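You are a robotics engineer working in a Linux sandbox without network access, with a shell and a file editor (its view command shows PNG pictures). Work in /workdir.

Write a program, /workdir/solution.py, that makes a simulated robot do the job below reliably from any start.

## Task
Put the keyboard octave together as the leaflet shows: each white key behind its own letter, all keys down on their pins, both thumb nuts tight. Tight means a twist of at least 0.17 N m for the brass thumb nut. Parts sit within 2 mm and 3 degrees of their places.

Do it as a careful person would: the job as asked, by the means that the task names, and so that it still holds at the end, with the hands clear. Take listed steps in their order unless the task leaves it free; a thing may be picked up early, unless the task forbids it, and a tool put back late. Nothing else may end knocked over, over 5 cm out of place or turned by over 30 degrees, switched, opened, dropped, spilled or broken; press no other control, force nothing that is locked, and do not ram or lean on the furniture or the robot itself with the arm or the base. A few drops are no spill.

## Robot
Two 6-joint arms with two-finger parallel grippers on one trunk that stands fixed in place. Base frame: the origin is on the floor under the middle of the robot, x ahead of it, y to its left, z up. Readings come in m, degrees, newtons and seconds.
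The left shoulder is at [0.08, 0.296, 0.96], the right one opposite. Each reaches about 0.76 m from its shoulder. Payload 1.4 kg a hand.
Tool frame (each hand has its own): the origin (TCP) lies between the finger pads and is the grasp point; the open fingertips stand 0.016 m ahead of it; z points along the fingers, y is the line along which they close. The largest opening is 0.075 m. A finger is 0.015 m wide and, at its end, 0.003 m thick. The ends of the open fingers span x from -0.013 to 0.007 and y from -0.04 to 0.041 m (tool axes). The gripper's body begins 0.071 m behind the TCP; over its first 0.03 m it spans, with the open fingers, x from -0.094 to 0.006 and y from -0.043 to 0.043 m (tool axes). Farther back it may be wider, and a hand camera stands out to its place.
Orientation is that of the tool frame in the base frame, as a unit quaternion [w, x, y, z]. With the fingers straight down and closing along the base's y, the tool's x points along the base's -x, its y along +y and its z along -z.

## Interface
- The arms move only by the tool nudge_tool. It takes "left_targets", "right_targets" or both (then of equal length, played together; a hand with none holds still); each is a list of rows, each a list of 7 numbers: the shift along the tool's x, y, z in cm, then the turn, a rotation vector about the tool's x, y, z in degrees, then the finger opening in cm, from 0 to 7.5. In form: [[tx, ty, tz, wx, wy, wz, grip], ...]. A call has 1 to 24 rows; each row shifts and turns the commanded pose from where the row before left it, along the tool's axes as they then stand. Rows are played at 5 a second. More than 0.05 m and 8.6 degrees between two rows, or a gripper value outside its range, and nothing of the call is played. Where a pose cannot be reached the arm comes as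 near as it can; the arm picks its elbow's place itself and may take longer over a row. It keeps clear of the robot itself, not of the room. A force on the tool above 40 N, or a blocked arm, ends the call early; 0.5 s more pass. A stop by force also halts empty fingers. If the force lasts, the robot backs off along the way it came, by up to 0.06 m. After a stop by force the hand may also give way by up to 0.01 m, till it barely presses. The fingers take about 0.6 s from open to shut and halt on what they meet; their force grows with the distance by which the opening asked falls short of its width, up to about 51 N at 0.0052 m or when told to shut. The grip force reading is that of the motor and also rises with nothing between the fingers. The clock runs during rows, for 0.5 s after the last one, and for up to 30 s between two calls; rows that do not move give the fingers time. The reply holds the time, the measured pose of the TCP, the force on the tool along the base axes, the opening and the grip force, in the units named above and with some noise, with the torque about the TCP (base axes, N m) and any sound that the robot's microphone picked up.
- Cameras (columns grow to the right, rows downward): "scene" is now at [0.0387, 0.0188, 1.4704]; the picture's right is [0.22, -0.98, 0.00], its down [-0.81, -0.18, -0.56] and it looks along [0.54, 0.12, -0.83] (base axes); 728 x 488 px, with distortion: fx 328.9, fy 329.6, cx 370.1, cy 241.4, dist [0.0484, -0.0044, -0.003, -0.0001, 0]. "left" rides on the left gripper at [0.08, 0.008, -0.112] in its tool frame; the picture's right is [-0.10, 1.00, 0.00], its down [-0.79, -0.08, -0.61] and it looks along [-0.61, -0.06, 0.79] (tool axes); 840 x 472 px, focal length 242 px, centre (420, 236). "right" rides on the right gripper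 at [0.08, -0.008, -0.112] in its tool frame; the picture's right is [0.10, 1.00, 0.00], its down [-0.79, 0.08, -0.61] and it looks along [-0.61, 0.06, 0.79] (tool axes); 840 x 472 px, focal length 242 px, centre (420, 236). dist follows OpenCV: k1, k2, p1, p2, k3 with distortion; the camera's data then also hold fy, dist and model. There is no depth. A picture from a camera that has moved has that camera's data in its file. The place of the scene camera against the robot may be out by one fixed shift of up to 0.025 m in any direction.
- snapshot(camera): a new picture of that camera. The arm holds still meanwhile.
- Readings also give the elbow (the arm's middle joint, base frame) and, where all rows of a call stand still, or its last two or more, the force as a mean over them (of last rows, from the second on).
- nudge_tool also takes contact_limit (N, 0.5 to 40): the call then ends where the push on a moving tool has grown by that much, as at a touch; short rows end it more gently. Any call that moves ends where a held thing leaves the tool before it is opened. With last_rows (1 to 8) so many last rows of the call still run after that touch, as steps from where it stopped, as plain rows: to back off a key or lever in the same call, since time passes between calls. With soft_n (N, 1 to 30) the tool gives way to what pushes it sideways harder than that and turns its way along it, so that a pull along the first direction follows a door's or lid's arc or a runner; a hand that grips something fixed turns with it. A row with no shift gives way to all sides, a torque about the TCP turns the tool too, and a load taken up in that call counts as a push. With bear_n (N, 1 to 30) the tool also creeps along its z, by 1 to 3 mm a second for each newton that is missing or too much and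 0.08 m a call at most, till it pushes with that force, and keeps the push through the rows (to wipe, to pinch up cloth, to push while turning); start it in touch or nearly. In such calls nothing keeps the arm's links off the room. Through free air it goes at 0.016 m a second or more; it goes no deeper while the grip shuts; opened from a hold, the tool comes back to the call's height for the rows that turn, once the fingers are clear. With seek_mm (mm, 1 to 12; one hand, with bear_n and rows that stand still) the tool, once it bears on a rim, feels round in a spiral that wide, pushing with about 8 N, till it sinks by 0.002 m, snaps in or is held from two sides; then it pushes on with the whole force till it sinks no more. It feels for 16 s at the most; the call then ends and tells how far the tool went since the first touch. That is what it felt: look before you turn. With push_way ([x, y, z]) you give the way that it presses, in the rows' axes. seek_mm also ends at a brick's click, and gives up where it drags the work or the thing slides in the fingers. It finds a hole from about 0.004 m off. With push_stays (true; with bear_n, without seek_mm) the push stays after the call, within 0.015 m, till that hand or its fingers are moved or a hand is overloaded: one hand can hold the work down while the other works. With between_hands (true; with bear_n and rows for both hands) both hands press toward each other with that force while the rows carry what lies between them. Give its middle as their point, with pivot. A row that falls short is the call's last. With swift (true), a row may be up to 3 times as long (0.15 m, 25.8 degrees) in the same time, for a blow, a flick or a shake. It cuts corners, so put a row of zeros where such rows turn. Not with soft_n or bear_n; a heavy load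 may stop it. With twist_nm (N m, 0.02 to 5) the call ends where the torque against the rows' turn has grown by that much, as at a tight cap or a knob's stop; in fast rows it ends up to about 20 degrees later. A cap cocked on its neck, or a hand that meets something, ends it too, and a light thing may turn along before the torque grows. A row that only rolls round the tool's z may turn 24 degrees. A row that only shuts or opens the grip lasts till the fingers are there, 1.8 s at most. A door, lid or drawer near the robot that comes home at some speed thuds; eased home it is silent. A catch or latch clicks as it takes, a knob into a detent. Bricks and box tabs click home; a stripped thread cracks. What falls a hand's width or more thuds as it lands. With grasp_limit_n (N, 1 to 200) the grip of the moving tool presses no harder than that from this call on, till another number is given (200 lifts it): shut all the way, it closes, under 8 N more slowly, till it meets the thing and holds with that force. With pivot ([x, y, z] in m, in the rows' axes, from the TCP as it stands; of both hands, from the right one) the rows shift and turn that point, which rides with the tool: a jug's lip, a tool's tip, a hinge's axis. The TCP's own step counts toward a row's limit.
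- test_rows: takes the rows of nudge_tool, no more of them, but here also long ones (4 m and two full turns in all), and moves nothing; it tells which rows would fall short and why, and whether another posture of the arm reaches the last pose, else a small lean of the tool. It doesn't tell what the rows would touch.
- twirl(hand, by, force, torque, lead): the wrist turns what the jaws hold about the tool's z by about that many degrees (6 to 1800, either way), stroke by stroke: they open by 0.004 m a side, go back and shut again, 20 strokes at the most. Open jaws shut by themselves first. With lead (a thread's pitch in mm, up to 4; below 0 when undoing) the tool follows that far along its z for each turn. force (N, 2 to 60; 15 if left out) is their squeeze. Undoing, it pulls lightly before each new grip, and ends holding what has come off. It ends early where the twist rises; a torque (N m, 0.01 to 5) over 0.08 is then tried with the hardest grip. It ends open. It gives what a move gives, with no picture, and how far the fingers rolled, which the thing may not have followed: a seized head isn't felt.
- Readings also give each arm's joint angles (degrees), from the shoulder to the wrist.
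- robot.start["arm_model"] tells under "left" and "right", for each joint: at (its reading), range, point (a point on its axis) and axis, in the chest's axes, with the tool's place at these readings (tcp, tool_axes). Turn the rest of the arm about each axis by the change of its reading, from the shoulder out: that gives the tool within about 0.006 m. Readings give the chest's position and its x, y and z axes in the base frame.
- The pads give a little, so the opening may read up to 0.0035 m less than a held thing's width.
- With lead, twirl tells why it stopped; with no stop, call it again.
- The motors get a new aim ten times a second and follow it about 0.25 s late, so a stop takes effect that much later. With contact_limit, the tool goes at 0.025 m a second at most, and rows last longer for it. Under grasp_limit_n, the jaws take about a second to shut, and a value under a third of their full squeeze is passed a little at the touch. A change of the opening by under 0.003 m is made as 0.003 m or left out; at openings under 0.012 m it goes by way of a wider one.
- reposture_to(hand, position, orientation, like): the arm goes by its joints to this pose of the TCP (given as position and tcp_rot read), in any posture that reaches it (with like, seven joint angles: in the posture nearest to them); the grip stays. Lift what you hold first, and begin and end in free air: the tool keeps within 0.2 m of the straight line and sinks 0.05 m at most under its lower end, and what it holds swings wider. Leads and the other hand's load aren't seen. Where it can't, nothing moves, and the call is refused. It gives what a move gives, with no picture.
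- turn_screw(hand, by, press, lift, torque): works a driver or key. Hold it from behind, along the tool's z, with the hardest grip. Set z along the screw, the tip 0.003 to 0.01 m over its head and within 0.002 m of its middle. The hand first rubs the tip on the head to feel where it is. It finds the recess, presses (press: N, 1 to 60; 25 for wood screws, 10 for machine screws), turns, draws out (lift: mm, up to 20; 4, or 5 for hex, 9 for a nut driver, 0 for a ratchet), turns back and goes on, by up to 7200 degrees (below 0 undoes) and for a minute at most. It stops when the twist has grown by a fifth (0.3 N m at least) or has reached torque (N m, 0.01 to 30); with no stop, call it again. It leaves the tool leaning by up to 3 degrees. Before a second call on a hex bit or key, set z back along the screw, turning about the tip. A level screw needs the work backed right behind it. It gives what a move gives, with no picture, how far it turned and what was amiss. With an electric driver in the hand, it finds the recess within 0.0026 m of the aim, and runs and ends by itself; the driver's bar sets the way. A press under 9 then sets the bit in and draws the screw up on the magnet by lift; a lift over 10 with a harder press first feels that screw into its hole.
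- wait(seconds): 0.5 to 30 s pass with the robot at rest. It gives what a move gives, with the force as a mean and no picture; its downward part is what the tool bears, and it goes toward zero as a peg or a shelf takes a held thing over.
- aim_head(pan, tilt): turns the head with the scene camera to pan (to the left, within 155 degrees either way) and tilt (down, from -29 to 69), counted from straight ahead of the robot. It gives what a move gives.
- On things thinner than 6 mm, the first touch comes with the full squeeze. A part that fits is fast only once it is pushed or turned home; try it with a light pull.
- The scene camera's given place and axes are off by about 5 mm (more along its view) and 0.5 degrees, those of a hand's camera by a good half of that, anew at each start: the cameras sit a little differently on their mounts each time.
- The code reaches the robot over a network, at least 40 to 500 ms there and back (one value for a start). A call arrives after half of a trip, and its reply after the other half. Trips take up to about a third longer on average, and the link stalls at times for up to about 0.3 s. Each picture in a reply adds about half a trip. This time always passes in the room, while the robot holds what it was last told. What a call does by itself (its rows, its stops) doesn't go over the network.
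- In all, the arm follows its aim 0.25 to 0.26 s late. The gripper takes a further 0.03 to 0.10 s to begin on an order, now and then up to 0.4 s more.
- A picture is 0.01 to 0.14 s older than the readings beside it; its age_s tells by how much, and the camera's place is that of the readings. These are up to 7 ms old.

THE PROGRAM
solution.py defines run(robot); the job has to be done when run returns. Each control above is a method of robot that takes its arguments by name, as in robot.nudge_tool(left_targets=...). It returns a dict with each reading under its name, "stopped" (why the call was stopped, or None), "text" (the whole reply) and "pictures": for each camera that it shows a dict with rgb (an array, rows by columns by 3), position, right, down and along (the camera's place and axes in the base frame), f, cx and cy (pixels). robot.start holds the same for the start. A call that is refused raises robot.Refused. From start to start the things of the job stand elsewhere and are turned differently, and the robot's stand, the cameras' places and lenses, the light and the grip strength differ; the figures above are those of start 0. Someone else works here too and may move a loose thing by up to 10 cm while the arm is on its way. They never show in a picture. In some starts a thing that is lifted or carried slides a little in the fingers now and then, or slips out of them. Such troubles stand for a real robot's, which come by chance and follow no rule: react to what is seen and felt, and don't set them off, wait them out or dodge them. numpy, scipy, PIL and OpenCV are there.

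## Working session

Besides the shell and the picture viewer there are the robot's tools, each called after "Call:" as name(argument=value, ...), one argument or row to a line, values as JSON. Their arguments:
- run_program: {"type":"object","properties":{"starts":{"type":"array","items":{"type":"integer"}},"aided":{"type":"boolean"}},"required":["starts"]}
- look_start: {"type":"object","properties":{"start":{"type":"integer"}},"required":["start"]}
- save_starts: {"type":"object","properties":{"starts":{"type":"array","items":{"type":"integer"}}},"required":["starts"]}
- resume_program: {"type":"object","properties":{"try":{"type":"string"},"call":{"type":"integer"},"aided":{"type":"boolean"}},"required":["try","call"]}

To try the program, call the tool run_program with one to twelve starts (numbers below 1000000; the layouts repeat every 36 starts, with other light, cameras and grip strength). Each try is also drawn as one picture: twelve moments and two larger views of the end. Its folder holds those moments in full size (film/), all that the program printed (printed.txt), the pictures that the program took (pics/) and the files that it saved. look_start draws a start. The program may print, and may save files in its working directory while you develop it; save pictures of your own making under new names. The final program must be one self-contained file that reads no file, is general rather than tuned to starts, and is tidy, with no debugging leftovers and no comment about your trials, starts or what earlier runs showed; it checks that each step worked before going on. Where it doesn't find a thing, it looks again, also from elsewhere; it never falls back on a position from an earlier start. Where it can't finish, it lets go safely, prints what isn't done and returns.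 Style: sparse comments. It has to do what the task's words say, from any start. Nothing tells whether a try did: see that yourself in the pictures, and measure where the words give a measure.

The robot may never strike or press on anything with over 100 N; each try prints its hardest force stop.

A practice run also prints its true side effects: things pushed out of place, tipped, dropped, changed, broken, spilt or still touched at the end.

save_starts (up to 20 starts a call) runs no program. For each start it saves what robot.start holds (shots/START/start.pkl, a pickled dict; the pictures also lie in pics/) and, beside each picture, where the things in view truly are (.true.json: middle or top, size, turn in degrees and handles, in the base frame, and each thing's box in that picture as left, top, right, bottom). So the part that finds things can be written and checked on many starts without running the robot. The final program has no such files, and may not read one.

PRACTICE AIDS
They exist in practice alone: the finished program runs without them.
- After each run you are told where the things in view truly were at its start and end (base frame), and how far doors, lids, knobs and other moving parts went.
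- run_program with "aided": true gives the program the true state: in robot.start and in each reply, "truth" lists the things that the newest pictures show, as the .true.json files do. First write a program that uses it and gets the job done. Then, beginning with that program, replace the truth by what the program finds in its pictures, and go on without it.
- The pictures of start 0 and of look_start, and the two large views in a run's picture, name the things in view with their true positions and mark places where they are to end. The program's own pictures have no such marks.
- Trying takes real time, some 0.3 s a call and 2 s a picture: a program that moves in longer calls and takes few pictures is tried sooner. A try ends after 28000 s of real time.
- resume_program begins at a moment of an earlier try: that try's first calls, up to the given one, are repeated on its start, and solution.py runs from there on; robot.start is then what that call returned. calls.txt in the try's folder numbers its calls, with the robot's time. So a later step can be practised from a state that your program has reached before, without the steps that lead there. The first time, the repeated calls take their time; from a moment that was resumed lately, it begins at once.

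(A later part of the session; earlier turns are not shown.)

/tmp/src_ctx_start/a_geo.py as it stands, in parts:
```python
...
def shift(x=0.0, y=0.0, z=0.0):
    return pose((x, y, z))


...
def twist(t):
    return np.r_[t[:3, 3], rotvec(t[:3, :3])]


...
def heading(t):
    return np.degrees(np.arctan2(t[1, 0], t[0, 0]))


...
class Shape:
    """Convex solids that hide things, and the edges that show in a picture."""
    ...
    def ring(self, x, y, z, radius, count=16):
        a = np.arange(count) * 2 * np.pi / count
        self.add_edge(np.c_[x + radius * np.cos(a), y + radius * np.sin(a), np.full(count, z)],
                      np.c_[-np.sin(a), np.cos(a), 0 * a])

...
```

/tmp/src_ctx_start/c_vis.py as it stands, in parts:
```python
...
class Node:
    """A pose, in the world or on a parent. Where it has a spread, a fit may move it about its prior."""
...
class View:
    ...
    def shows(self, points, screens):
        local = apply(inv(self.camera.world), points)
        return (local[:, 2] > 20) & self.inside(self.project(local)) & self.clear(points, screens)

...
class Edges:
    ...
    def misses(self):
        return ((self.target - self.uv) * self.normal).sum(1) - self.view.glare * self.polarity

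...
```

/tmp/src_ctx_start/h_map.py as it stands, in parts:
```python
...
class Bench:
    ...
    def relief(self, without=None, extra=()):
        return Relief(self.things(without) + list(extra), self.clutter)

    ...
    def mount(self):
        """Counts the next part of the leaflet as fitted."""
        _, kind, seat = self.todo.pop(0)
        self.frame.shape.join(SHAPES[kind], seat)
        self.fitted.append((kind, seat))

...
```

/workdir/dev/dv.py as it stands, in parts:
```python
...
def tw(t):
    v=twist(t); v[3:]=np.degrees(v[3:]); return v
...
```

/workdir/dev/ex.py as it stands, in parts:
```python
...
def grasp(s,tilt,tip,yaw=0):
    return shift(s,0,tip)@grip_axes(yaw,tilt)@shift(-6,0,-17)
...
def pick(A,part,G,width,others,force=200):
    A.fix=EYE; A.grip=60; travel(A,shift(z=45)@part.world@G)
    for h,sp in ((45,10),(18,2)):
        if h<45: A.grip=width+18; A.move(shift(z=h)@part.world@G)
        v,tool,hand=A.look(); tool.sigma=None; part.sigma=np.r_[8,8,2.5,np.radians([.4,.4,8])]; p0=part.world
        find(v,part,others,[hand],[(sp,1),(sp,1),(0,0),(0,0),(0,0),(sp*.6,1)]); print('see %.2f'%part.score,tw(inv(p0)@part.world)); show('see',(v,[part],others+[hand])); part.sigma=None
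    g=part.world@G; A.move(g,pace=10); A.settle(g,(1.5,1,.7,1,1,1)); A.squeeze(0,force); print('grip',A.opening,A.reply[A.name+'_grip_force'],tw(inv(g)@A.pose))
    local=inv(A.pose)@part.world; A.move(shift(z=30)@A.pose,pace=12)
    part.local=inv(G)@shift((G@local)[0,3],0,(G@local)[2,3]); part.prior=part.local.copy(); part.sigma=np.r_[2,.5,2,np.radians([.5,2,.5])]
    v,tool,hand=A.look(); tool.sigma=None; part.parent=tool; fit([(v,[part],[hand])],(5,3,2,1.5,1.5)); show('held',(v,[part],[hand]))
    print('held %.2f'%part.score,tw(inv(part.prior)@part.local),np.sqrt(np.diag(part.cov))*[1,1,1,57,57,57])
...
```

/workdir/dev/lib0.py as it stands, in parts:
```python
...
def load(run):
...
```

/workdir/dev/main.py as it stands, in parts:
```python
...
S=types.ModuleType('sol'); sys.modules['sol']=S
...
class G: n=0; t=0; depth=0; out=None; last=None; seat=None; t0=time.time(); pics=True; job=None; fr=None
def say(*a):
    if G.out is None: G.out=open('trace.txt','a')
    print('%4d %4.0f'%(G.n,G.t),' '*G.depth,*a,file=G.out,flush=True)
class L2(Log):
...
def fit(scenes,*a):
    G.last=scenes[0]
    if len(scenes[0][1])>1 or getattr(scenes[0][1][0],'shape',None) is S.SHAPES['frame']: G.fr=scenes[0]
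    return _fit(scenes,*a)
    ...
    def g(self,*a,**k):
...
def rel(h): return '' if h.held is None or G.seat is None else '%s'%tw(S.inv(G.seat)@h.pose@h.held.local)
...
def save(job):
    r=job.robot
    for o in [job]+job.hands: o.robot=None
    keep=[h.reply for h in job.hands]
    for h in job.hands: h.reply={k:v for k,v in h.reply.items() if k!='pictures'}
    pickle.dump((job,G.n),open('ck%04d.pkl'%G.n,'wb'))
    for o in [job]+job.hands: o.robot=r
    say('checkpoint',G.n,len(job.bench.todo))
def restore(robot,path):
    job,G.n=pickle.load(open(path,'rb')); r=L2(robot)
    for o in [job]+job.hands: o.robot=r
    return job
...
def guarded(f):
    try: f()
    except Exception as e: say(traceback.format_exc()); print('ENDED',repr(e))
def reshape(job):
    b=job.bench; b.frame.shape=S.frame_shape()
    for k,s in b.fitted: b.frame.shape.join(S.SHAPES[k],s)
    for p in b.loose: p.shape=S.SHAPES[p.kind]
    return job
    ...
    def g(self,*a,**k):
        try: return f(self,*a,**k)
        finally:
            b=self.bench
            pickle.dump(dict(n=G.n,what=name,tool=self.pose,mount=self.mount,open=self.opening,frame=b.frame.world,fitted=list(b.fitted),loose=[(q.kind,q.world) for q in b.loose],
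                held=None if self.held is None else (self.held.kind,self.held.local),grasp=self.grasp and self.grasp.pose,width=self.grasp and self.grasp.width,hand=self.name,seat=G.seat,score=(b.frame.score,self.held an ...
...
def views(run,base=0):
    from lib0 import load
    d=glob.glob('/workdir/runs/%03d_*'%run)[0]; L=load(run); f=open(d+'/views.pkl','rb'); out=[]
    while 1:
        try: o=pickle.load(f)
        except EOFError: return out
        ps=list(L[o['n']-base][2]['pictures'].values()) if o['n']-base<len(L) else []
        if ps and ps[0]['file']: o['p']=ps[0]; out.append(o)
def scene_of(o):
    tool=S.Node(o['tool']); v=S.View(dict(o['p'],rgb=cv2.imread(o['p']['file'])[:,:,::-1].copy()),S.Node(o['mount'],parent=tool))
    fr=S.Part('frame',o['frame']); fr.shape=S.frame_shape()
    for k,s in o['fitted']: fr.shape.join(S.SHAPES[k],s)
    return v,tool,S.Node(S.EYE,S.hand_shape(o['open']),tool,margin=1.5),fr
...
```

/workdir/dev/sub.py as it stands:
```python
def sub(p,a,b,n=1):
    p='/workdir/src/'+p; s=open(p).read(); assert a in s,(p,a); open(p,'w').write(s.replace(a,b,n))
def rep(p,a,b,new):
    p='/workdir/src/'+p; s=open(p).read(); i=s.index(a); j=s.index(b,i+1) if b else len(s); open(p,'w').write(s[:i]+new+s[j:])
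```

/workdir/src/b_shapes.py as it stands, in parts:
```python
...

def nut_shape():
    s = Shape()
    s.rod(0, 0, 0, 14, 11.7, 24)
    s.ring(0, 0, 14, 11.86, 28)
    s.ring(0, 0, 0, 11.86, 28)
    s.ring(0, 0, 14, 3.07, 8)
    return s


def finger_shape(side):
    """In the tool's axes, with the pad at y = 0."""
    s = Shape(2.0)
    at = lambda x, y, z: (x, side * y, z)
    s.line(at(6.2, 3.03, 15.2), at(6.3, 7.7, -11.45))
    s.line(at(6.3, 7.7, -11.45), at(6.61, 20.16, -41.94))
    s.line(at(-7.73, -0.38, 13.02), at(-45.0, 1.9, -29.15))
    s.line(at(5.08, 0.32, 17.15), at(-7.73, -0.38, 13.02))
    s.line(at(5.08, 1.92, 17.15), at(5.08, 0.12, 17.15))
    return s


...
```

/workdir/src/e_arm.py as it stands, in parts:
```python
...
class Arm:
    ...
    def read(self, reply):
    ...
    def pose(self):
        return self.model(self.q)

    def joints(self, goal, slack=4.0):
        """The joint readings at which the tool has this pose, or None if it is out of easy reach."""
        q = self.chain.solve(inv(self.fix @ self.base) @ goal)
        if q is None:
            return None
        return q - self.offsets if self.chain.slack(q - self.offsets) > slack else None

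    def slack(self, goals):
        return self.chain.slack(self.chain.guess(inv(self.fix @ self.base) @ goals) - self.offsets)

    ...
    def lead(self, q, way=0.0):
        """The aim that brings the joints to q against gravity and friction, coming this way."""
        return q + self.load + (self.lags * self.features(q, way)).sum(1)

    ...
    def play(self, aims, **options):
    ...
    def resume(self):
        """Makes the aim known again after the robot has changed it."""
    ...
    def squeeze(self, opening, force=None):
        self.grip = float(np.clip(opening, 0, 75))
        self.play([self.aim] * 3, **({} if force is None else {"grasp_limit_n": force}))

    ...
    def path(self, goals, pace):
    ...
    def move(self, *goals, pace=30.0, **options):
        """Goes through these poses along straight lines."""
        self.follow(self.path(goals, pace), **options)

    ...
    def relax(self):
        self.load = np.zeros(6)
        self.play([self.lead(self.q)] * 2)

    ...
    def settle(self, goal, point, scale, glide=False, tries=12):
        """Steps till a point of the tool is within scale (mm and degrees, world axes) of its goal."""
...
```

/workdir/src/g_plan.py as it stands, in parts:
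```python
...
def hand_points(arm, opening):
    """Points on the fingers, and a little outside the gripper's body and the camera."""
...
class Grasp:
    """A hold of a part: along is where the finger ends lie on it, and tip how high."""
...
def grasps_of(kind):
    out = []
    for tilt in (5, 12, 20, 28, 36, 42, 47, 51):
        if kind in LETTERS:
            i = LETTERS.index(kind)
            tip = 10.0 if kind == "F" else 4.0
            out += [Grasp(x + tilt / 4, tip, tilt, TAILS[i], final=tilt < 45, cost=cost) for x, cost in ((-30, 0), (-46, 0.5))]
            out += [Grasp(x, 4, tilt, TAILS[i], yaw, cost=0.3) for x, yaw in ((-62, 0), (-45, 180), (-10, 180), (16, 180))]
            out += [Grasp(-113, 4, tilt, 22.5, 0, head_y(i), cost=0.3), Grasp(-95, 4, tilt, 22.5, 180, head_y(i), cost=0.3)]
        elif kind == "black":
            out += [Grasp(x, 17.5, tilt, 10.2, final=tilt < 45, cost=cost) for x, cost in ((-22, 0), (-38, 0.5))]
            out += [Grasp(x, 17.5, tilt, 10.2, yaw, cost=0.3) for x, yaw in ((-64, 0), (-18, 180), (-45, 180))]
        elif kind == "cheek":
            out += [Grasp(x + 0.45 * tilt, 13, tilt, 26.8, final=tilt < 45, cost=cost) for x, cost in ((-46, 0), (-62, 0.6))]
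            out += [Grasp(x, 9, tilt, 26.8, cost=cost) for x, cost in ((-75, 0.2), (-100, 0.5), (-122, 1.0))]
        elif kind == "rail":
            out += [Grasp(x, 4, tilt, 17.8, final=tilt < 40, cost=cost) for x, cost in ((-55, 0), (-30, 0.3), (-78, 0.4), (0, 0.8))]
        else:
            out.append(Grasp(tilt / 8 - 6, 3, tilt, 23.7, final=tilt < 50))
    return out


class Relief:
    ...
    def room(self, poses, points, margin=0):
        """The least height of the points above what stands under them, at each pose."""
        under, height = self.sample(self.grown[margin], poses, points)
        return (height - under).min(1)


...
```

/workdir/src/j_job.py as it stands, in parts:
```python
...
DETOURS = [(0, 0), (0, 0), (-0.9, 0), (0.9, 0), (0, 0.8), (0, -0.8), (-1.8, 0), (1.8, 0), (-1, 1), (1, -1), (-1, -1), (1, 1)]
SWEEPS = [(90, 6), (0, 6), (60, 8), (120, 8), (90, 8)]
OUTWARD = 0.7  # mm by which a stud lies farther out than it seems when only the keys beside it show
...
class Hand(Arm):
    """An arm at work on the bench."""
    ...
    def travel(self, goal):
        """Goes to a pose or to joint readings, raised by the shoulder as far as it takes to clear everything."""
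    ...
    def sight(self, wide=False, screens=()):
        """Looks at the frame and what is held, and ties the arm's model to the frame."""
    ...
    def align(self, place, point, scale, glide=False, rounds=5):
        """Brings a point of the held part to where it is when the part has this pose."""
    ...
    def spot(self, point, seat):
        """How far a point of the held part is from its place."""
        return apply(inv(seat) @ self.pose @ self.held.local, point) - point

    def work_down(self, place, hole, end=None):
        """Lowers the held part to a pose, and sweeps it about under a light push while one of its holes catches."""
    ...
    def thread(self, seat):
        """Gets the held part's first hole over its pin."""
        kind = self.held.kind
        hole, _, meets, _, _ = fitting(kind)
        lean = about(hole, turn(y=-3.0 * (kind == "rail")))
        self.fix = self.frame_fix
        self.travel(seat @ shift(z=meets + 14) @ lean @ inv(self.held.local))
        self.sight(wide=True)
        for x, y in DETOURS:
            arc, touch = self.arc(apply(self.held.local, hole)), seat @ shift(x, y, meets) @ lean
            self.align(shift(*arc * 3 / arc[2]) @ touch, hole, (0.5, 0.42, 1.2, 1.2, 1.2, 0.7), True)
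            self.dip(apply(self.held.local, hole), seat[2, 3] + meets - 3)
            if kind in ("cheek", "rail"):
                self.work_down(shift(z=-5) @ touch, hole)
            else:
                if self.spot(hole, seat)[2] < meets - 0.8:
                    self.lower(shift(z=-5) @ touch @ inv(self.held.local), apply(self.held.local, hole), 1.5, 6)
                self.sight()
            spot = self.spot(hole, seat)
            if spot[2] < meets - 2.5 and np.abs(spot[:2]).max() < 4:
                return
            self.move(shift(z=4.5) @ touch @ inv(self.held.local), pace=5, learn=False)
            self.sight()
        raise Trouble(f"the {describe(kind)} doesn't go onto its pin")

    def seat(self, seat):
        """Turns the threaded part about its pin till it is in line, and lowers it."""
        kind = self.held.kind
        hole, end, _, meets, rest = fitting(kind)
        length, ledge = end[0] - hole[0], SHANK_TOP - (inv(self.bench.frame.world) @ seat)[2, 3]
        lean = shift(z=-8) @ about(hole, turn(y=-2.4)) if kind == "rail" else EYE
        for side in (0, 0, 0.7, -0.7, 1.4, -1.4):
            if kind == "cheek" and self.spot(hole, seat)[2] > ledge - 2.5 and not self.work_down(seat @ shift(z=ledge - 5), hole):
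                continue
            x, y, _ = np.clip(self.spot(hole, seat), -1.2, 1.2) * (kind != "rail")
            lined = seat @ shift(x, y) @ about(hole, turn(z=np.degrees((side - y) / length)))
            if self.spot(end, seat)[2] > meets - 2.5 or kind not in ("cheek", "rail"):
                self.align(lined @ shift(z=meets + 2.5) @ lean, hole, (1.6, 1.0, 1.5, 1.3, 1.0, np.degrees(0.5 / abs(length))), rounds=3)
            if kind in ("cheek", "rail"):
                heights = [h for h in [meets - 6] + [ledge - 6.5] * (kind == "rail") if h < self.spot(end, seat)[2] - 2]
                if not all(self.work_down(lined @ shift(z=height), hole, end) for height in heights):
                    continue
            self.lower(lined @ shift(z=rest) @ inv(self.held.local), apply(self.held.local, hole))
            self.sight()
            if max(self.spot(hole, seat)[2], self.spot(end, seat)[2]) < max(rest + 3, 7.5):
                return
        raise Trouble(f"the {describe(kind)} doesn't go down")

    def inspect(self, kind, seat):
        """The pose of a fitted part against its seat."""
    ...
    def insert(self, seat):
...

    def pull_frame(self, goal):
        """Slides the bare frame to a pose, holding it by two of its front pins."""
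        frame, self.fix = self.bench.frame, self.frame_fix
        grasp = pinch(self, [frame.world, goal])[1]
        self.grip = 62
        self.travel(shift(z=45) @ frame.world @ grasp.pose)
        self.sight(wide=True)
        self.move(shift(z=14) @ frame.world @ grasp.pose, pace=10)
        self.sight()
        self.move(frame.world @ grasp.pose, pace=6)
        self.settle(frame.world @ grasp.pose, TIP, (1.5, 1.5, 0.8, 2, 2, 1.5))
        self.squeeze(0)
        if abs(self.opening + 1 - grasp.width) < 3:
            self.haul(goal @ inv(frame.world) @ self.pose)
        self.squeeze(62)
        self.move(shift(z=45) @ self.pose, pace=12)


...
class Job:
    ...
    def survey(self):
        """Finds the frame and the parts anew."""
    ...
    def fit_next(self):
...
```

View /tmp/a.png

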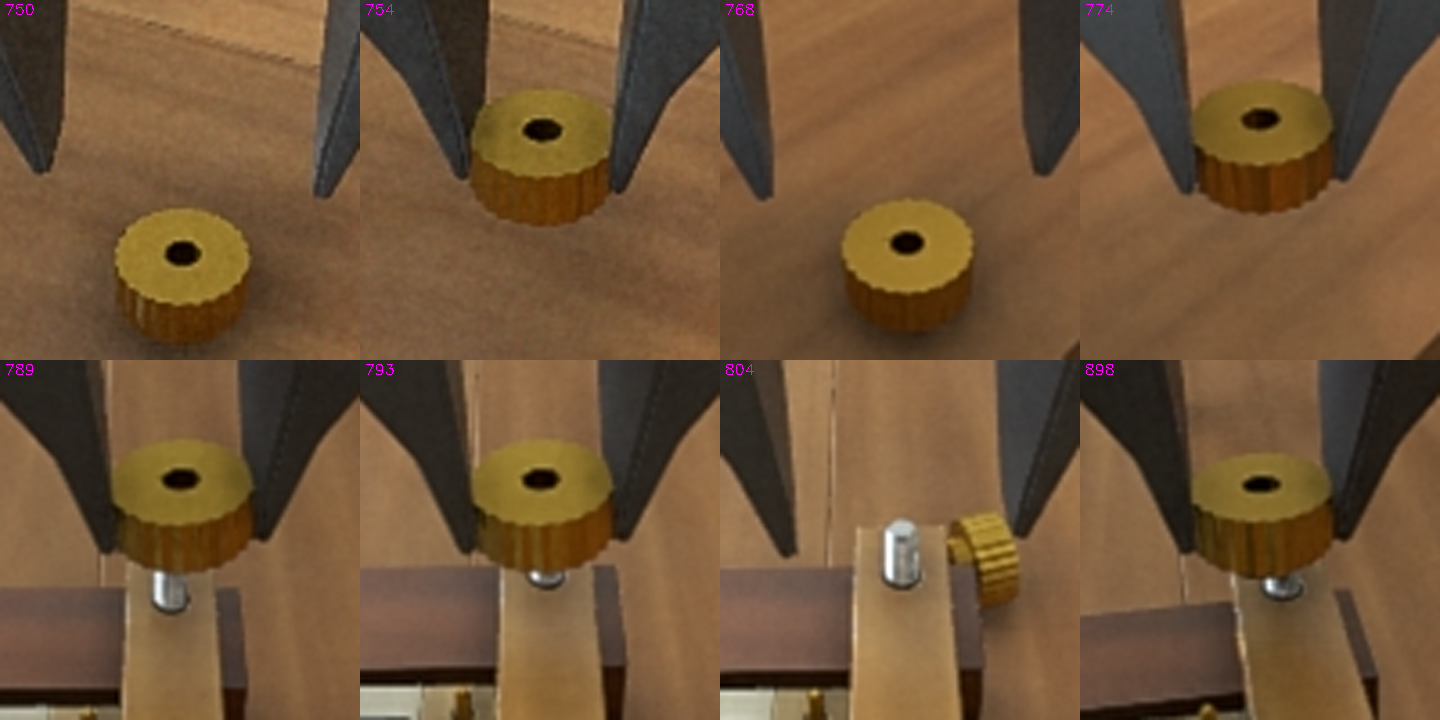

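```bash
cd /workdir && cat > dev/cal_nut.py <<'E'
exec(open('/workdir/dev/main.py').read())
V=[o for o in views(23,742)]
def shape(R,t,r,side=True):
    s=S.Shape(2.0); s.rod(0,0,14-t,14,R-.15,24)
    if not side: s.rods=[]
    s.ring(0,0,14,R,36); s.ring(0,0,14-t,R,36); s.ring(0,0,14,r,12); return s
def run(R,t,r,show=False):
    tot=[]
    for o in V:
        v,tool,hand,fr=o.setdefault('sc',scene_of(o)); v.glare=S.GLARE
        if o['what']=='locate' and o['n']<900:
            ws=[w for k,w in o['loose'] if k=='nut']; w=min(ws,key=lambda w:np.linalg.norm(w[:3,3]-o['tool'][:3,3]))
            b=S.Node(w,shape(R,t,r),sigma=np.r_[9,9,9,np.radians([.4,.4,.1])])
        elif o['held'] and o['n'] in (754,774,789,793,819,842,881,884,890):
            x=o['held'][1]; g=np.linalg.inv(o['grasp']); e=S.twist(o['grasp']@x)
            b=S.Node(g@S.shift(*e[:3]*.3),shape(R,t,r),tool,sigma=np.r_[9,.5,9,np.radians([.5,2,.1])])
        else: continue
        p0=b.local.copy(); E=S.fit([(v,[b],[hand])],(4,3,2,1.5,1.5))[0]; m=E.misses(); w=E.trust
        tot.append(((np.minimum(m**2,1)*w).sum()/w.sum(),b.score))
        if show: print(o['n'],o['what'],o['hand'],tw(o['grasp']@b.local) if o['held'] else tw(np.linalg.inv(p0)@b.local),'%.2f'%b.score,'glare %.2f'%v.glare,[round(float(np.average((m*np.sign(((E.uv-E.uv[E.lines==2].mean(0))*E.normal).sum(1)))[E.lines==l],weights=w[E.lines==l]+1e-9)),2) for l in (0,1,2)])
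    return np.mean(tot,0)
for t in (8,8.5,9,9.5,10): print(t,run(11.7,t,3.1)*100)
for r in (2.9,3.0,3.2,3.3): print(r,run(11.7,9,r)*100)
run(11.7,9,3.1,True)
E
OMP_NUM_THREADS=1 python3 dev/cal_nut.py
```

```text
8 [12.7  75.21]
8.5 [21.89 80.4 ]
9 [12.71 95.2 ]
9.5 [ 6.02 97.95]
10 [ 4.81 98.28]
2.9 [10.06 95.8 ]
3.0 [11.01 95.5 ]
3.2 [14.72 95.01]
3.3 [17.53 94.82]
748 locate right [-1.64 -0.17  1.8  -0.    0.04 -0.  ] 0.88 glare -0.17 [-0.04, 0.75, -0.13]
750 locate right [-1.97 -0.18  1.93 -0.    0.04  0.  ] 0.94 glare -0.16 [-0.06, 0.67, -0.15]
754 pick right [-5.04 -0.19  2.19  0.04  1.02  0.  ] 1.00 glare -0.16 [-0.1, 0.44, -0.17]
766 locate left [-2.14  0.29  2.26 -0.02  0.02  0.  ] 1.00 glare -0.17 [-0.05, 0.21, -0.37]
768 locate left [-2.2   0.16  2.06 -0.02  0.03  0.  ] 1.00 glare -0.17 [-0.06, 0.35, -0.34]
774 pick left [-3.25  0.26  3.14 -0.1   0.45 -0.  ] 1.00 glare -0.16 [-0.15, 0.29, -0.28]
789 sight left [-3.15  0.22  3.01 -0.09  0.53 -0.  ] 1.00 glare -0.16 [-0.19, 0.36, -0.34]
793 sight left [-2.66  0.17  2.68 -0.09  0.37  0.  ] 1.00 glare -0.16 [-0.17, 0.36, -0.36]
813 locate right [-1.41 -0.2   1.27 -0.02  0.02  0.  ] 0.85 glare -0.18 [-0.04, 0.64, -0.17]
815 locate right [-2.62 -0.27  2.   -0.01  0.05 -0.  ] 0.94 glare -0.17 [-0.1, 0.67, -0.15]
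819 pick right [-4.11 -0.24  2.08  0.06  0.74  0.  ] 0.91 glare -0.15 [-0.07, 0.74, -0.06]
835 locate left [-2.48  0.18  2.56 -0.03  0.02  0.  ] 1.00 glare -0.18 [-0.04, 0.27, -0.33]
837 locate left [-2.43  0.24  2.27 -0.03  0.02  0.  ] 1.00 glare -0.17 [-0.03, 0.35, -0.31]
842 pick left [-3.89  0.24  3.21 -0.07  0.7  -0.  ] 1.00 glare -0.16 [-0.08, 0.37, -0.25]
874 locate left [-2.09  0.19  1.74  0.02  0.04 -0.  ] 1.00 glare -0.17 [-0.07, 0.42, -0.21]
876 locate left [-2.66  0.19  1.92  0.02  0.04 -0.  ] 1.00 glare -0.18 [-0.09, 0.44, -0.16]
881 pick left [-4.66  0.2   2.39 -0.    0.46 -0.  ] 0.83 glare -0.18 [-0.12, 0.68, -0.23]
884 sight left [-3.11  0.17  1.5  -0.06  0.6  -0.  ] 0.88 glare -0.17 [-0.11, 0.66, -0.28]
890 sight left [-2.74  0.14  1.35 -0.06  0.37  0.  ] 0.86 glare -0.17 [-0.08, 0.72, -0.28]
```

```bash
cd /workdir && sed -i '/^for t in/,$d' dev/cal_nut.py && cat >> dev/cal_nut.py <<'E'
for t in (9.8,10.1,10.4): print(t,run(11.9,t,2.95)*100)
run(11.9,10,2.95,True)
E
OMP_NUM_THREADS=1 python3 dev/cal_nut.py
```

```text
9.8 [ 3.89 98.05]
10.1 [ 3.81 98.36]
10.4 [ 4.23 99.1 ]
748 locate right [-0.01 -0.03 -0.03 -0.01  0.04  0.  ] 1.00 glare -0.14 [-0.06, 0.13, 0.1]
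750 locate right [ 0.13  0.03 -0.13 -0.    0.01  0.  ] 1.00 glare -0.15 [-0.03, 0.1, 0.1]
754 pick right [-1.49  0.09 -0.29 -0.01  0.35  0.  ] 1.00 glare -0.15 [-0.06, 0.01, 0.12]
766 locate left [ 0.74 -0.18 -0.71 -0.04 -0.03 -0.  ] 0.99 glare -0.18 [0.05, -0.07, -0.06]
768 locate left [ 0.46 -0.05 -0.38 -0.04 -0.02 -0.  ] 1.00 glare -0.18 [0.02, -0.0, -0.05]
774 pick left [ 1.13  0.07  0.22 -0.08 -0.2   0.  ] 1.00 glare -0.17 [0.01, 0.01, 0.03]
789 sight left [ 1.31 -0.02  0.03 -0.07 -0.14  0.  ] 1.00 glare -0.17 [0.01, 0.05, -0.02]
793 sight left [ 1.65 -0.05 -0.18 -0.06 -0.19  0.  ] 1.00 glare -0.17 [0.03, 0.02, -0.04]
813 locate right [ 0.33 -0.03 -0.32 -0.02  0.02 -0.  ] 0.97 glare -0.15 [-0.06, 0.06, 0.08]
815 locate right [ 0.04 -0.02 -0.03 -0.01  0.02 -0.  ] 1.00 glare -0.15 [-0.04, 0.05, 0.1]
819 pick right [-0.1   0.04 -0.01 -0.01  0.18  0.  ] 0.95 glare -0.16 [-0.03, 0.3, 0.16]
835 locate left [ 0.37 -0.08 -0.33 -0.04 -0.02 -0.  ] 1.00 glare -0.18 [0.05, -0.03, -0.05]
837 locate left [ 0.31 -0.02 -0.26 -0.03 -0.04  0.  ] 0.99 glare -0.18 [0.05, -0.03, -0.02]
842 pick left [ 0.62 -0.03  0.16 -0.02 -0.17 -0.  ] 1.00 glare -0.16 [0.02, 0.02, 0.07]
874 locate left [ 0.85 -0.09 -0.69  0.02 -0.   -0.  ] 1.00 glare -0.17 [0.01, -0.1, 0.05]
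876 locate left [ 0.82 -0.03 -0.58  0.   -0.   -0.  ] 1.00 glare -0.16 [0.03, -0.02, 0.1]
881 pick left [-0.03  0.04  0.04  0.   -0.09 -0.  ] 0.97 glare -0.17 [-0.03, 0.18, 0.02]
884 sight left [ 0.68 -0.04 -0.4  -0.02  0.14 -0.  ] 0.92 glare -0.17 [-0.04, 0.33, -0.05]
890 sight left [ 1.13 -0.06 -0.61 -0.02 -0.04  0.  ] 0.90 glare -0.17 [-0.01, 0.43, -0.05]
```

```bash
cd /workdir && python3 - <<'E'
exec(open('dev/sub.py').read())
rep('b_shapes.py','def nut_shape','def finger_shape','''def nut_shape():
    """Only the knurled disc shows. It stands on a narrow hub."""
    s = Shape(2.0)
    s.rod(0, 0, 4, 14, 11.75, 24)
    s.ring(0, 0, 14, 11.9, 36)
    s.ring(0, 0, 4, 11.9, 36)
    s.ring(0, 0, 14, 2.95, 12)
    return s


''')
sub('g_plan.py',"Grasp(tilt / 8 - 6, 3, tilt, 23.7, final=tilt < 50)","Grasp(tilt / 8 - 6, 3.5, tilt, 23.5, final=tilt < 50)")
E
cat > solution.py <<'E'
exec(open('/workdir/dev/main.py').read())
def run(robot):
    job=reshape(restore(robot,'/workdir/runs/022_start0/ck0684.pkl')); G.n=742; G.limit=742+150
    sh=S.shift; b=job.bench
    for h in job.hands: h.read(robot.start)
    h=job.hands[1]; h.parked=False; h.grip=60; h.resume(); b.mount(); job.survey(); save(job)
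    def screw(h,seat):
        G.seat=seat; hole=(0,0,0); h.fix=h.frame_fix
        yaws=np.arange(-120,121,5); ok=h.slack(np.array([seat@S.turn(z=a)@sh(z=14)@S.inv(h.held.local) for a in yaws]))>6
        a0,a1=min(yaws[ok].max()-5,80),max(yaws[ok].min(),-100); say('range',a0,a1,S.heading(seat))
        top=seat@S.turn(z=a0)
        h.travel(top@sh(z=28)@S.inv(h.held.local)); h.sight(wide=True)
        def turn(z,a,b_,loc): h.move(*[seat@S.turn(z=a)@sh(z=z)@S.inv(loc) for a in np.linspace(a,b_,7)[1:]],pace=34,learn=False)
        for tries in range(2):
            arc=h.arc(h.held.local[:3,3]); touch=top@sh(z=13.9)
            h.align(sh(*arc*4/arc[2])@touch,hole,(.5,.42,1.2,1.2,1.2,5),True)
            h.dip(h.held.local[:3,3],seat[2,3]+8); say(h.force,h.moment); h.sight()
            z=h.spot(hole,seat)[2]; loc=h.held.local
            turn(z-4,a0,a1,loc); say('turned',rel(h),h.force,h.moment); h.sight()
            z=h.spot(hole,seat)[2]; here=h.pose
            h.move(sh(z=8)@here,pace=3,learn=False); say('pulled',rel(h),h.force); h.sight()
            if h.spot(hole,seat)[2]<z+3: break
            say('not engaged'); turn(z+8,a1,a0,h.held.local); h.sight()
        else: raise SystemExit
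        h.move(here,pace=3,learn=False)
        for k in range(8):
            h.relax(); h.squeeze(36); held,h.held=h.held,None
            turn(z,a1,a0,loc); h.sight()
            h.settle(top@sh(z=z)@S.inv(loc),loc[:3,3],(1.5,1.5,1,2,2,5),tries=4)
            h.squeeze(0); h.held=held; say('regrip',h.opening); h.sight()
            z=h.spot(hole,seat)[2]
            turn(z-1,a0,a1,h.held.local); say('turned',rel(h),h.force,h.moment); h.sight()
            z=h.spot(hole,seat)[2]
        raise SystemExit
    S.Hand.screw=screw
    def work():
        try: job.fit_next(); job.fit_next()
        except SystemExit: pass
    guarded(work)
E
```

```text
(no output)
```

Call:
resume_program(
  try="022_start0",
  call=742,
)

```text
start 0: the program ran to its end; ended at 1421 s after 142 calls; force stops 0; side effects: key nut0 is still touched; picture: runs/024_start0/film.png
truly, at the start (base frame, m): red dot key middle [0.486, 0.339, 0.748], turned -93.0 degrees; orange dot key middle [0.681, 0.434, 0.748], turned -81.0 degrees; yellow dot key middle [0.511, 0.456, 0.748], turned -101.0 degrees; green dot key middle [0.462, 0.292, 0.748], turned -90.0 degrees; teal dot key middle [0.682, 0.342, 0.748], turned -85.0 degrees; blue dot key middle [0.65, 0.278, 0.748], turned -89.0 degrees; purple dot key middle [0.461, 0.397, 0.748], turned -87.0 degrees; black key middle [0.491, -0.05, 0.754], turned -94.0 degrees; black key middle [0.454, -0.094, 0.754], turned -89.0 degrees; black key middle [0.454, -0.139, 0.754], turned -84.0 degrees; black key middle [0.508, -0.177, 0.754], turned -93.0 degrees; black key middle [0.469, -0.217, 0.754], turned -99.0 degrees; cheek block middle [0.708, -0.191, 0.751], turned 8.0 degrees; cheek block middle [0.564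, -0.273, 0.751], turned -80.0 degrees; stop rail middle [0.425, 0.15, 0.746], turned -90.0 degrees; brass thumb nut middle [0.607, -0.151, 0.747], turned -90.0 degrees
truly, at the end (base frame, m): red dot key middle [0.467, 0.192, 0.773], turned -91.0 degrees; orange dot key middle [0.466, 0.169, 0.773], turned -91.0 degrees; yellow dot key middle [0.466, 0.146, 0.773], turned -91.0 degrees; green dot key middle [0.466, 0.123, 0.773], turned -92.0 degrees; teal dot key middle [0.466, 0.099, 0.773], turned -91.0 degrees; blue dot key middle [0.464, 0.075, 0.773], turned -91.0 degrees; purple dot key middle [0.464, 0.052, 0.773], turned -91.0 degrees; black key middle [0.489, 0.087, 0.779], turned -91.0 degrees; black key middle [0.491, 0.183, 0.779], turned -92.0 degrees; black key middle [0.49, 0.154, 0.779], turned -92.0 degrees; black key middle [0.488, 0.06, 0.779], turned -91.0 degrees; black key middle [0.49, 0.113, 0.779], turned -92.0 degrees; cheek block middle [0.468, 0.024, 0.772], turned 89.0 degrees; cheek block middle [0.473, 0.22, 0.772], turned 89.0 degrees; stop rail middle [0.531, 0.121, 0.788], turned -91.0 degrees; brass thumb nut middle [0.532, 0.219, 0.803], turned -115.0 degrees
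```

```bash
cd /workdir; sed 's/  */ /g; s/\[ /[/g' runs/024_start0/trace.txt | grep -v '^ File' | cut -c1-150 | head -90
```

```text
 746 1176 survey= frame [460.11 131.86 -1.44] 0.89 nut(581,-171,0)0.33 nut(647,-208,0)0.17 missing []
 746 1176 checkpoint 746 2
 746 1176 carry nut(581,-171,0)0.33 right cost 5.0 tilt 20 at [-4. 0. 4.] -> [404. -40. 40.]
 748 1184 locate= 1.00/58 fix [-0.29 0.37 1.89] yaw 19.9
 750 1186 locate= 0.99/60 fix [-0.13 0.6 1.96] yaw 19.9
 754 1192 pick= open 22.4 score 1.00 in hand [-1.4 0.09 -0.13 -0.02 0.23 0. ]
 754 1192 set_down right
 761 1203 carry= False real 30
 761 1203 carry nut(402,-41,39)0.00 left cost 0.5 tilt 20 at [-4. 0. 4.] -> None
 766 1218 locate= 1.00/58 fix [-1.43 3.03 -1.63] yaw -40.1
 768 1220 locate= 1.00/59 fix [-0.49 3.67 -2.19] yaw -40.1
 772 1226 pick= open 22.4 score 1.00 in hand [0.76 -0.01 -0.24 -0.01 0.12 -0. ]
 772 1226 range 80 -100 -1.435196296446227
 775 1233 sight= [-1.03 2.12 25.48 0.54 0.3 80.4 ] fr 0.91 held 1.00 [0.66 -0.21 0.35]
 782 1241 sight= [0.38 0.05 16.55 -0.49 0.34 79.69] fr 0.94 held 1.00 [0.62 -0.21 0.44]
 785 1246 dip= True [-1.08 0.69 7.03 0.23 0.85 79.62]
 785 1246 [4.3 -2. -0.2] [0.04 0.08 0.01]
 786 1246 sight= [-0.78 0.81 7.41 0.3 0.68 79.73] fr 0.92 held 1.00 [0.66 -0.22 0.37]
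 788 1254 turned [0.15 -0.53 4.9 -0.09 -0.07 -99.36] [2.4 -0.5 0.5] [0.01 0.22 0.06]
 789 1254 sight= [-0.22 -0.38 5.74 0.07 -0.27 -99.82] fr 0.93 held 0.96 [0.97 -0.43 0.36]
 790 1256 pulled [-1.33 0.23 6.48 -0.05 -0.02 -99.8 ] [0.5 -1.3 -3.7]
 791 1256 sight= [-0.46 -0.48 5.74 -0.02 -0.27 -99.99] fr 0.92 held 0.98 [1.03 -0.44 0.23]
 797 1268 sight= fr 0.90
 799 1270 regrip 22.4
 800 1270 sight= [-0.07 1. 4.93 0.04 0.17 80.22] fr 0.94 held 1.00 [0.88 -0.97 0.4 ]
 802 1278 turned [-0.3 0.16 3.96 0.08 -0.06 -99.51] [-0.5 0.2 -0.2] [0. 0.05 0.08]
 803 1278 sight= [0.04 -0.14 5.33 0.18 -0.34 -99.9 ] fr 0.93 held 0.96 [0.85 -0.77 0.32]
 808 1288 sight= fr 0.89
 809 1289 regrip 22.0
 810 1289 sight= [-0.03 0.89 4.46 -0.09 -0.01 80.19] fr 0.94 held 1.00 [0.96 -0.42 0.62]
 812 1297 turned [0.14 0.66 4.04 0.16 -0.15 -99.25] [0. -0.8 0.5] [0.03 0.23 0.1 ]
 813 1297 sight= [-0.72 -3.23 2.91 -1.53 -1.96 -99.65] fr 0.92 held 0.93 [4.29 -2.7 -1.59]
 818 1306 sight= fr 0.89
 821 1310 regrip 22.4
 822 1310 sight= [0.74 3.88 1.99 1.06 -1.11 80.08] fr 0.94 held 0.96 [4.54 0.02 -1.26]
 824 1317 turned [-0.96 -2.29 1.12 -0.59 -0.37 -99.34] [0. -1.4 -0.3] [0.01 0.31 0.12]
 825 1317 sight= [-0.4 -2.08 3.01 -0.47 -0.71 -99.66] fr 0.91 held 0.98 [3.87 0.57 -1.36]
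 830 1327 sight= fr 0.91
 835 1333 regrip 22.4
 836 1333 sight= [0.28 2.29 2.52 0.7 -0.48 79.68] fr 0.94 held 1.00 [3.29 0.76 -0.88]
 838 1340 turned [-0.3 -1.34 1.79 -0.21 -0.06 -99.28] [3.8 -0.2 0.3] [0.05 0.23 0.07]
 839 1340 sight= [-0.05 -0.85 3.33 -0.09 -0.33 -99.63] fr 0.92 held 0.95 [2.94 1.09 -1.03]
 844 1350 sight= fr 0.90
 846 1353 regrip 22.0
 847 1353 sight= [0.08 1.36 2.64 0.19 -0.03 80.26] fr 0.94 held 0.94 [1.12 -0.63 0.35]
 849 1360 turned [0.28 -0.42 2.12 0.15 -0.18 -99.13] [1. 0. -0.1] [0.01 0.26 0.06]
 850 1360 sight= [0.04 -0.25 3.18 0.29 -0.33 -99.54] fr 0.92 held 0.98 [0.92 -0.67 0.27]
 855 1370 sight= fr 0.92
 860 1376 regrip 22.4
 861 1376 sight= [-0.07 0.97 2.37 -0.14 0.16 79.67] fr 0.89 held 1.00 [1.82 0.32 0.7 ]
 863 1384 turned [-0.14 -0.21 1.61 0.25 -0.08 -99.18] [-0.3 0.3 -0.5] [0.02 0.21 0.09]
 864 1384 sight= [0.08 0.07 2.8 0.42 -0.26 -99.57] fr 0.93 held 1.00 [1.86 0.41 0.58]
 869 1393 sight= fr 0.92
 870 1395 regrip 22.4
 871 1395 sight= [-0.05 0.61 2.26 -0.11 0.11 80.25] fr 0.94 held 1.00 [1.83 -0.05 0.75]
 873 1402 turned [0.14 -0.18 1.71 0.45 0.04 -99.21] [1.5 0.3 0.9] [0.08 0.35 0.04]
 874 1402 sight= [0.15 0.27 2.71 0.59 -0.15 -99.52] fr 0.92 held 0.94 [1.94 0.06 0.65]
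 879 1412 sight= fr 0.92
 880 1413 regrip 22.4
 881 1413 sight= [-0.16 0.44 1.86 -0.1 0.22 80.05] fr 0.95 held 0.97 [2.13 -0.55 0.82]
 883 1421 turned [0.15 -0.1 1.61 0.09 -0.36 -99.11] [0. -0.2 -0.3] [0.1 0.3 0.09]
 884 1421 sight= [0.01 0.17 1.99 0.49 -0.23 -99.43] fr 0.93 held 0.94 [2.18 -0.93 1.1 ]
```

```bash
cd /workdir && python3 - <<'E'
exec(open('dev/sub.py').read())
sub('j_job.py','''            if kind in ("cheek", "rail"):
                self.work_down(shift(z=-5) @ touch, hole)''','''            if kind in ON_STUDS:
                self.work_down(shift(z=-5) @ touch, hole)''')
sub('j_job.py','''SWEEPS = [''','''ON_STUDS = ("cheek", "rail", "nut")
SWEEPS = [''')
sub('j_job.py','''or kind not in ("cheek", "rail"):''','''or kind not in ON_STUDS:''')
sub('j_job.py','''            if kind in ("cheek", "rail"):
                heights''','''            if kind in ON_STUDS:
                heights''')
sub('j_job.py','''    def pull_frame(self''','''    def span(self, seat, grasp):
        """The widest range of turns about a stud that the hand can make with this grasp, from its counterclockwise end."""
        turns = np.arange(100, -101, -5)
        tools = np.array([seat @ turn(z=a) @ grasp.pose for a in turns])
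        free = np.minimum(self.slack(tools), self.slack(shift(z=30) @ tools)) > 6
        free &= self.bench.relief().room(shift(z=12) @ tools, hand_points(self, grasp.width + 12)) > 0
        runs = np.split(turns, np.nonzero(np.diff(free))[0] + 1)[int(not free[0])::2]
        return max(runs, key=len, default=turns[:0])

    def stroke(self, seat, turns, **options):
        self.move(*[seat @ turn(z=a) @ self.grasp.pose for a in turns], pace=36, learn=False, **options)

    def pull_frame(self''')
E
cat > solution.py <<'E'
exec(open('/workdir/dev/main.py').read())
def run(robot):
    job=reshape(restore(robot,'/workdir/runs/022_start0/ck0684.pkl')); G.n=742; G.limit=742+260
    sh=S.shift; b=job.bench
    for h in job.hands: h.read(robot.start)
    h=job.hands[1]; h.parked=False; h.grip=60; h.resume(); b.mount(); job.survey()
    def screw(h,seat):
        G.seat=seat; hole=(0,0,0); h.fix=h.frame_fix
        sp=h.span(seat,h.grasp); say('span',sp[0],sp[-1]); sp=np.linspace(sp[0],sp[-1],int((sp[0]-sp[-1])/15.9)+2)
        h.thread(seat@S.turn(z=sp[0])); G.seat=seat
        yaw=lambda: S.heading(S.inv(seat)@h.pose@S.inv(h.grasp.pose))
        h.squeeze(0,12); z=2
        for k in range(16):
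            t0=time.time()
            h.stroke(seat@sh(z=z),sp[1:]); say('turned lag %.2f'%(yaw()-sp[-1]),h.force,h.moment,h.reply[h.name+'_grip_force'])
            big=abs(h.moment[2])
            h.squeeze(34); h.held=None
            h.stroke(seat@sh(z=z+.5),sp[-2::-1])
            z=h.inspect('nut',seat@sh(z=z))[2,3]+z
            h.settle(seat@sh(z=z)@S.turn(z=sp[0])@h.grasp.pose,S.TIP,(1.5,1.5,1.2,2,2,5),tries=3)
            h.squeeze(0); say('z %.2f open %.1f real %.0f'%(z,h.opening,time.time()-t0),h.moment); z-=.3
            if big>.25 or (z<-.2 and k>12): break
        save(job)
        h.squeeze(0,200); y0=yaw()
        for a in np.arange(1,41)*2.5:
            q=h.joints(seat@sh(z=z)@S.turn(z=y0-a)@h.grasp.pose); way=np.sign(h.joints(seat@sh(z=z)@S.turn(z=y0-a-3)@h.grasp.pose)-q)
            h.play([h.lead(q,way)]*2); say('aim %.1f went %.2f'%(a,y0-yaw()),h.force,h.moment)
            if a%15==0:
                f=h.fix; h.sight(); say('frame turned',S.heading(h.fix@S.inv(f))); h.fix=f
            if abs(h.moment[2])>1.3: break
        h.relax(); say(h.moment); h.squeeze(36); h.inspect('nut',seat)
        raise SystemExit
    S.Hand.screw=screw
    def work():
        try: job.fit_next(); job.fit_next()
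        except SystemExit: pass
    guarded(work)
E
```

```text
(no output)
```

Call:
resume_program(
  try="022_start0",
  call=742,
)

```text
start 0: the program ran to its end; ended at 1513 s after 177 calls; force stops 0; side effects: none; picture: runs/025_start0/film.png
truly, at the start (base frame, m): red dot key middle [0.486, 0.339, 0.748], turned -93.0 degrees; orange dot key middle [0.681, 0.434, 0.748], turned -81.0 degrees; yellow dot key middle [0.511, 0.456, 0.748], turned -101.0 degrees; green dot key middle [0.462, 0.292, 0.748], turned -90.0 degrees; teal dot key middle [0.682, 0.342, 0.748], turned -85.0 degrees; blue dot key middle [0.65, 0.278, 0.748], turned -89.0 degrees; purple dot key middle [0.461, 0.397, 0.748], turned -87.0 degrees; black key middle [0.491, -0.05, 0.754], turned -94.0 degrees; black key middle [0.454, -0.094, 0.754], turned -89.0 degrees; black key middle [0.454, -0.139, 0.754], turned -84.0 degrees; black key middle [0.508, -0.177, 0.754], turned -93.0 degrees; black key middle [0.469, -0.217, 0.754], turned -99.0 degrees; cheek block middle [0.708, -0.191, 0.751], turned 8.0 degrees; cheek block middle [0.564, -0.273, 0.751], turned -80.0 degrees; stop rail middle [0.425, 0.15, 0.746], turned -90.0 degrees; brass thumb nut middle [0.607, -0.151, 0.747], turned -90.0 degrees
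truly, at the end (base frame, m): red dot key middle [0.469, 0.192, 0.773], turned -92.0 degrees; orange dot key middle [0.468, 0.169, 0.773], turned -92.0 degrees; yellow dot key middle [0.467, 0.145, 0.773], turned -92.0 degrees; green dot key middle [0.467, 0.122, 0.773], turned -92.0 degrees; teal dot key middle [0.466, 0.099, 0.773], turned -92.0 degrees; blue dot key middle [0.465, 0.075, 0.773], turned -92.0 degrees; purple dot key middle [0.464, 0.052, 0.773], turned -92.0 degrees; black key middle [0.49, 0.087, 0.779], turned -92.0 degrees; black key middle [0.493, 0.183, 0.779], turned -92.0 degrees; black key middle [0.492, 0.153, 0.779], turned -92.0 degrees; black key middle [0.489, 0.06, 0.779], turned -92.0 degrees; black key middle [0.491, 0.113, 0.779], turned -92.0 degrees; cheek block middle [0.468, 0.024, 0.772], turned 88.0 degrees; cheek block middle [0.475, 0.22, 0.772], turned 88.0 degrees; stop rail middle [0.532, 0.12, 0.788], turned -92.0 degrees; brass thumb nut middle [0.535, 0.218, 0.801], turned 62.0 degrees
ENDED Stopped('the left arm stopped (stopped in row 7 (left hand): the held thing left the tool; the commanded pose is now the measured one)')
```

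```bash
cd /workdir; sed 's/  */ /g; s/\[ /[/g' runs/025_start0/trace.txt | grep -v '^ File\|sight= fr\|locate' | cut -c1-130 | sed -n '6,130p'
```

```text
 766 1209 carry nut(403,-41,39)0.00 left cost 0.5 tilt 20 at [-4. 0. 4.] -> None
 781 1236 pick= open 22.4 score 1.00 in hand [-0.39 -0.01 0.19 -0.04 -0.22 -0. ]
 781 1236 span 100 -100
 781 1236 thread nut
 784 1243 sight= [1.67 -0.5 26.18 0.06 -0.54 0.47] fr 0.89 held 1.00 [-0.63 0.37 -0.14]
 791 1251 sight= [-1.82 -0.56 16.6 -0.19 0.6 -0.27] fr 0.87 held 1.00 [-0.83 0.48 -0. ]
 799 1258 sight= [1. -1.63 18.26 -0.74 -0.2 0.19] fr 0.89 held 0.98 [-0.87 0.49 0.07]
 803 1262 sight= [-1.24 -0.39 16.7 -0.34 0.38 0.02] fr 0.87 held 1.00 [-0.99 0.61 -0.03]
 807 1267 sight= [-0.53 -1.18 15.92 -0.49 0.24 -0.21] fr 0.85 held 1.00 [-0.91 0.54 -0.01]
 810 1270 sight= [-0.41 -0.86 16.79 -0.51 0.18 0.06] fr 0.89 held 1.00 [-0.93 0.54 0.05]
 811 1272 dip= True [-0.34 0.47 11.25 0.05 -0.01 -0.05]
 811 1272 work_down 8.9
 813 1273 sight= [0.55 0.39 5.72 -0.1 0.06 0.01] fr 0.91 held 1.00 [-0.89 0.46 -0.01]
 813 1273 work_down= True
 816 1282 turned lag 0.50 [-3.7 -0.2 0.2] [0.05 0.12 0.06] 12.0
 820 1291 inspect= [-0.12 -0.05 3.07 0.04 -0.27 0. ] 1.00
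 823 1295 z 5.07 open 23.2 real 39 [-0.04 -0.04 0.02]
 825 1303 turned lag 0.53 [-3.7 0.1 -0.3] [0.02 0.07 0.11] 13.1
 829 1311 inspect= [-0. 0.02 0.05 -0.03 -0.29 -0. ] 1.00
 830 1314 z 4.82 open 23.2 real 37 [-0.04 -0.01 -0.07]
 832 1321 turned lag 0.48 [3.5 -0.4 -0.2] [0.05 0.09 0.03] 12.5
 836 1330 inspect= [0. 0.2 -0.24 0.02 -0.23 0. ] 1.00
 840 1335 z 4.28 open 22.8 real 41 [-0.04 -0.16 0. ]
 842 1343 turned lag 0.42 [-2.8 -0.2 -1.2] [0.03 0.03 0.05] 13.4
 846 1351 inspect= [-0.08 0.05 -0.45 0.04 -0.06 0. ] 1.00
 848 1355 z 3.53 open 23.2 real 44 [-0.02 -0.02 0.03]
 850 1362 turned lag 0.56 [-3.1 0.3 0. ] [0. 0. 0.07] 12.6
 854 1370 inspect= [-0.08 0.06 -0.2 -0.01 -0.42 -0. ] 1.00
 856 1374 z 3.02 open 22.8 real 40 [-0.06 -0.05 0. ]
 858 1382 turned lag 0.41 [0.1 0. 1.1] [-0.03 -0.01 0.04] 12.4
 862 1390 inspect= [-0.01 0.12 -0.35 0.01 -0.12 0. ] 1.00
 866 1396 z 2.38 open 23.6 real 46 [-0.03 -0.12 0.04]
 868 1403 turned lag 0.52 [4.1 -0.3 0.7] [-0.02 0.06 0.08] 7.2
 872 1412 inspect= [0. 0.14 -0.29 -0.04 -0.32 -0. ] 1.00
 876 1418 z 1.79 open 23.2 real 43 [-0.04 -0.05 0. ]
 878 1426 turned lag 0.75 [5. -0.1 1.4] [0.01 0.03 0.07] 10.8
 882 1434 inspect= [0.02 0.22 0.05 -0.1 -0.07 -0. ] 1.00
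 886 1440 z 1.54 open 23.6 real 43 [-0.01 -0.1 0.01]
 888 1447 turned lag 0.54 [-2.4 0.2 -0.7] [-0.08 0. 0.12] 7.5
 892 1456 inspect= [-0.04 0.05 -0.43 -0.08 -0.29 -0. ] 1.00
 896 1462 z 0.81 open 22.8 real 43 [-0.02 0.02 0. ]
 898 1469 turned lag 0.78 [0.9 -0.3 1.8] [0.03 0.12 0.02] 11.7
 902 1478 inspect= [-0.02 0.14 -0.16 0.02 -0.2 0. ] 1.00
 906 1483 z 0.35 open 23.2 real 53 [0. -0.01 0. ]
 908 1491 turned lag 0.83 [-3. -0.1 1.7] [-0.02 0.02 0.07] 13.0
 912 1499 inspect= [0.01 0.05 -0.5 0.09 -0.11 0. ] 1.00
 916 1505 z -0.45 open 22.8 real 46 [-0.08 -0.04 0.03]
 918 1512 STOPPED stopped in row 7 (left hand): the held thing left the tool; the commanded pose is now the measured one
 919 1512 carry RAISED Stopped('the left arm stopped (stopped in row 7 (left hand): the held thing left the tool; the commanded po
 919 1512 Traceback (most recent call last):
 try: job.fit_next(); job.fit_next()
 ~~~~~~~~~~~~^^
 return self.carry(*min(legs, key=lambda item: item[1][0]), seat)
 ~~~~~~~~~~^^^^^^^^^^^^^^^^^^^^^^^^^^^^^^^^^^^^^^^^^^^^^^^
 hand.screw(seat)
 ~~~~~~~~~~^^^^^^
 h.stroke(seat@sh(z=z),sp[1:]); say('turned lag %.2f'%(yaw()-sp[-1]),h.force,h.moment,h.reply[h.name+'_grip_force'])
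 ~~~~~~~~^^^^^^^^^^^^^^^^^^^^^
 self.move(*[seat @ turn(z=a) @ self.grasp.pose for a in turns], pace=36, learn=False, **options)
 ~~~~~~~~~^^^^^^^^^^^^^^^^^^^^^^^^^^^^^^^^^^^^^^^^^^^^^^^^^^^^^^^^^^^^^^^^^^^^^^^^^^^^^^^^^^^^^^^
 self.follow(self.path(goals, pace), **options)
 ~~~~~~~~~~~^^^^^^^^^^^^^^^^^^^^^^^^^^^^^^^^^^^
 self.play(aims + aims[-1:] + [self.lead(last)], **options)
 ~~~~~~~~~^^^^^^^^^^^^^^^^^^^^^^^^^^^^^^^^^^^^^^^^^^^^^^^^^
 raise Stopped(f"the {self.name} arm stopped ({reply['stopped'] or 'out of reach'})")
sol.Stopped: the left arm stopped (stopped in row 7 (left hand): the held thing left the tool; the commanded pose is now the measu
```

```bash
cd /workdir && python3 - <<'E'
import sys; sys.path.insert(0,'dev')
from lib0 import load
L=load(25)
for i in range(len(L)-6,len(L)):
    n,kw,r=L[i]
    print(i+742,n,len(kw.get('left_targets',[])),{k:v for k,v in kw.items() if 'targets' not in k and k not in('position','orientation','like')},r['t'],r['left_force'],r['left_moment'],r['left_opening'],r['left_grip_force'],r['left_joint angles'])
t=L[-2][2]['text']; print([l for l in t.splitlines() if not l.startswith(('left_','right_','chest','head'))])
E
tail -5 runs/025_start0/calls.txt | cut -c1-200; ls runs/025_start0/film | tail -3
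```

```text
915 1503.2 s nudge_tool
916 1505.2 s nudge_tool
917 1509.0 s nudge_tool
918 1511.7 s nudge_tool
919 1512.5 s reposture_to
09_1452s.png
10_1452s.png
11_1513s.pngTraceback (most recent call last):
  File "<stdin>", line 5, in <module>
ValueError: too many values to unpack (expected 3)
```

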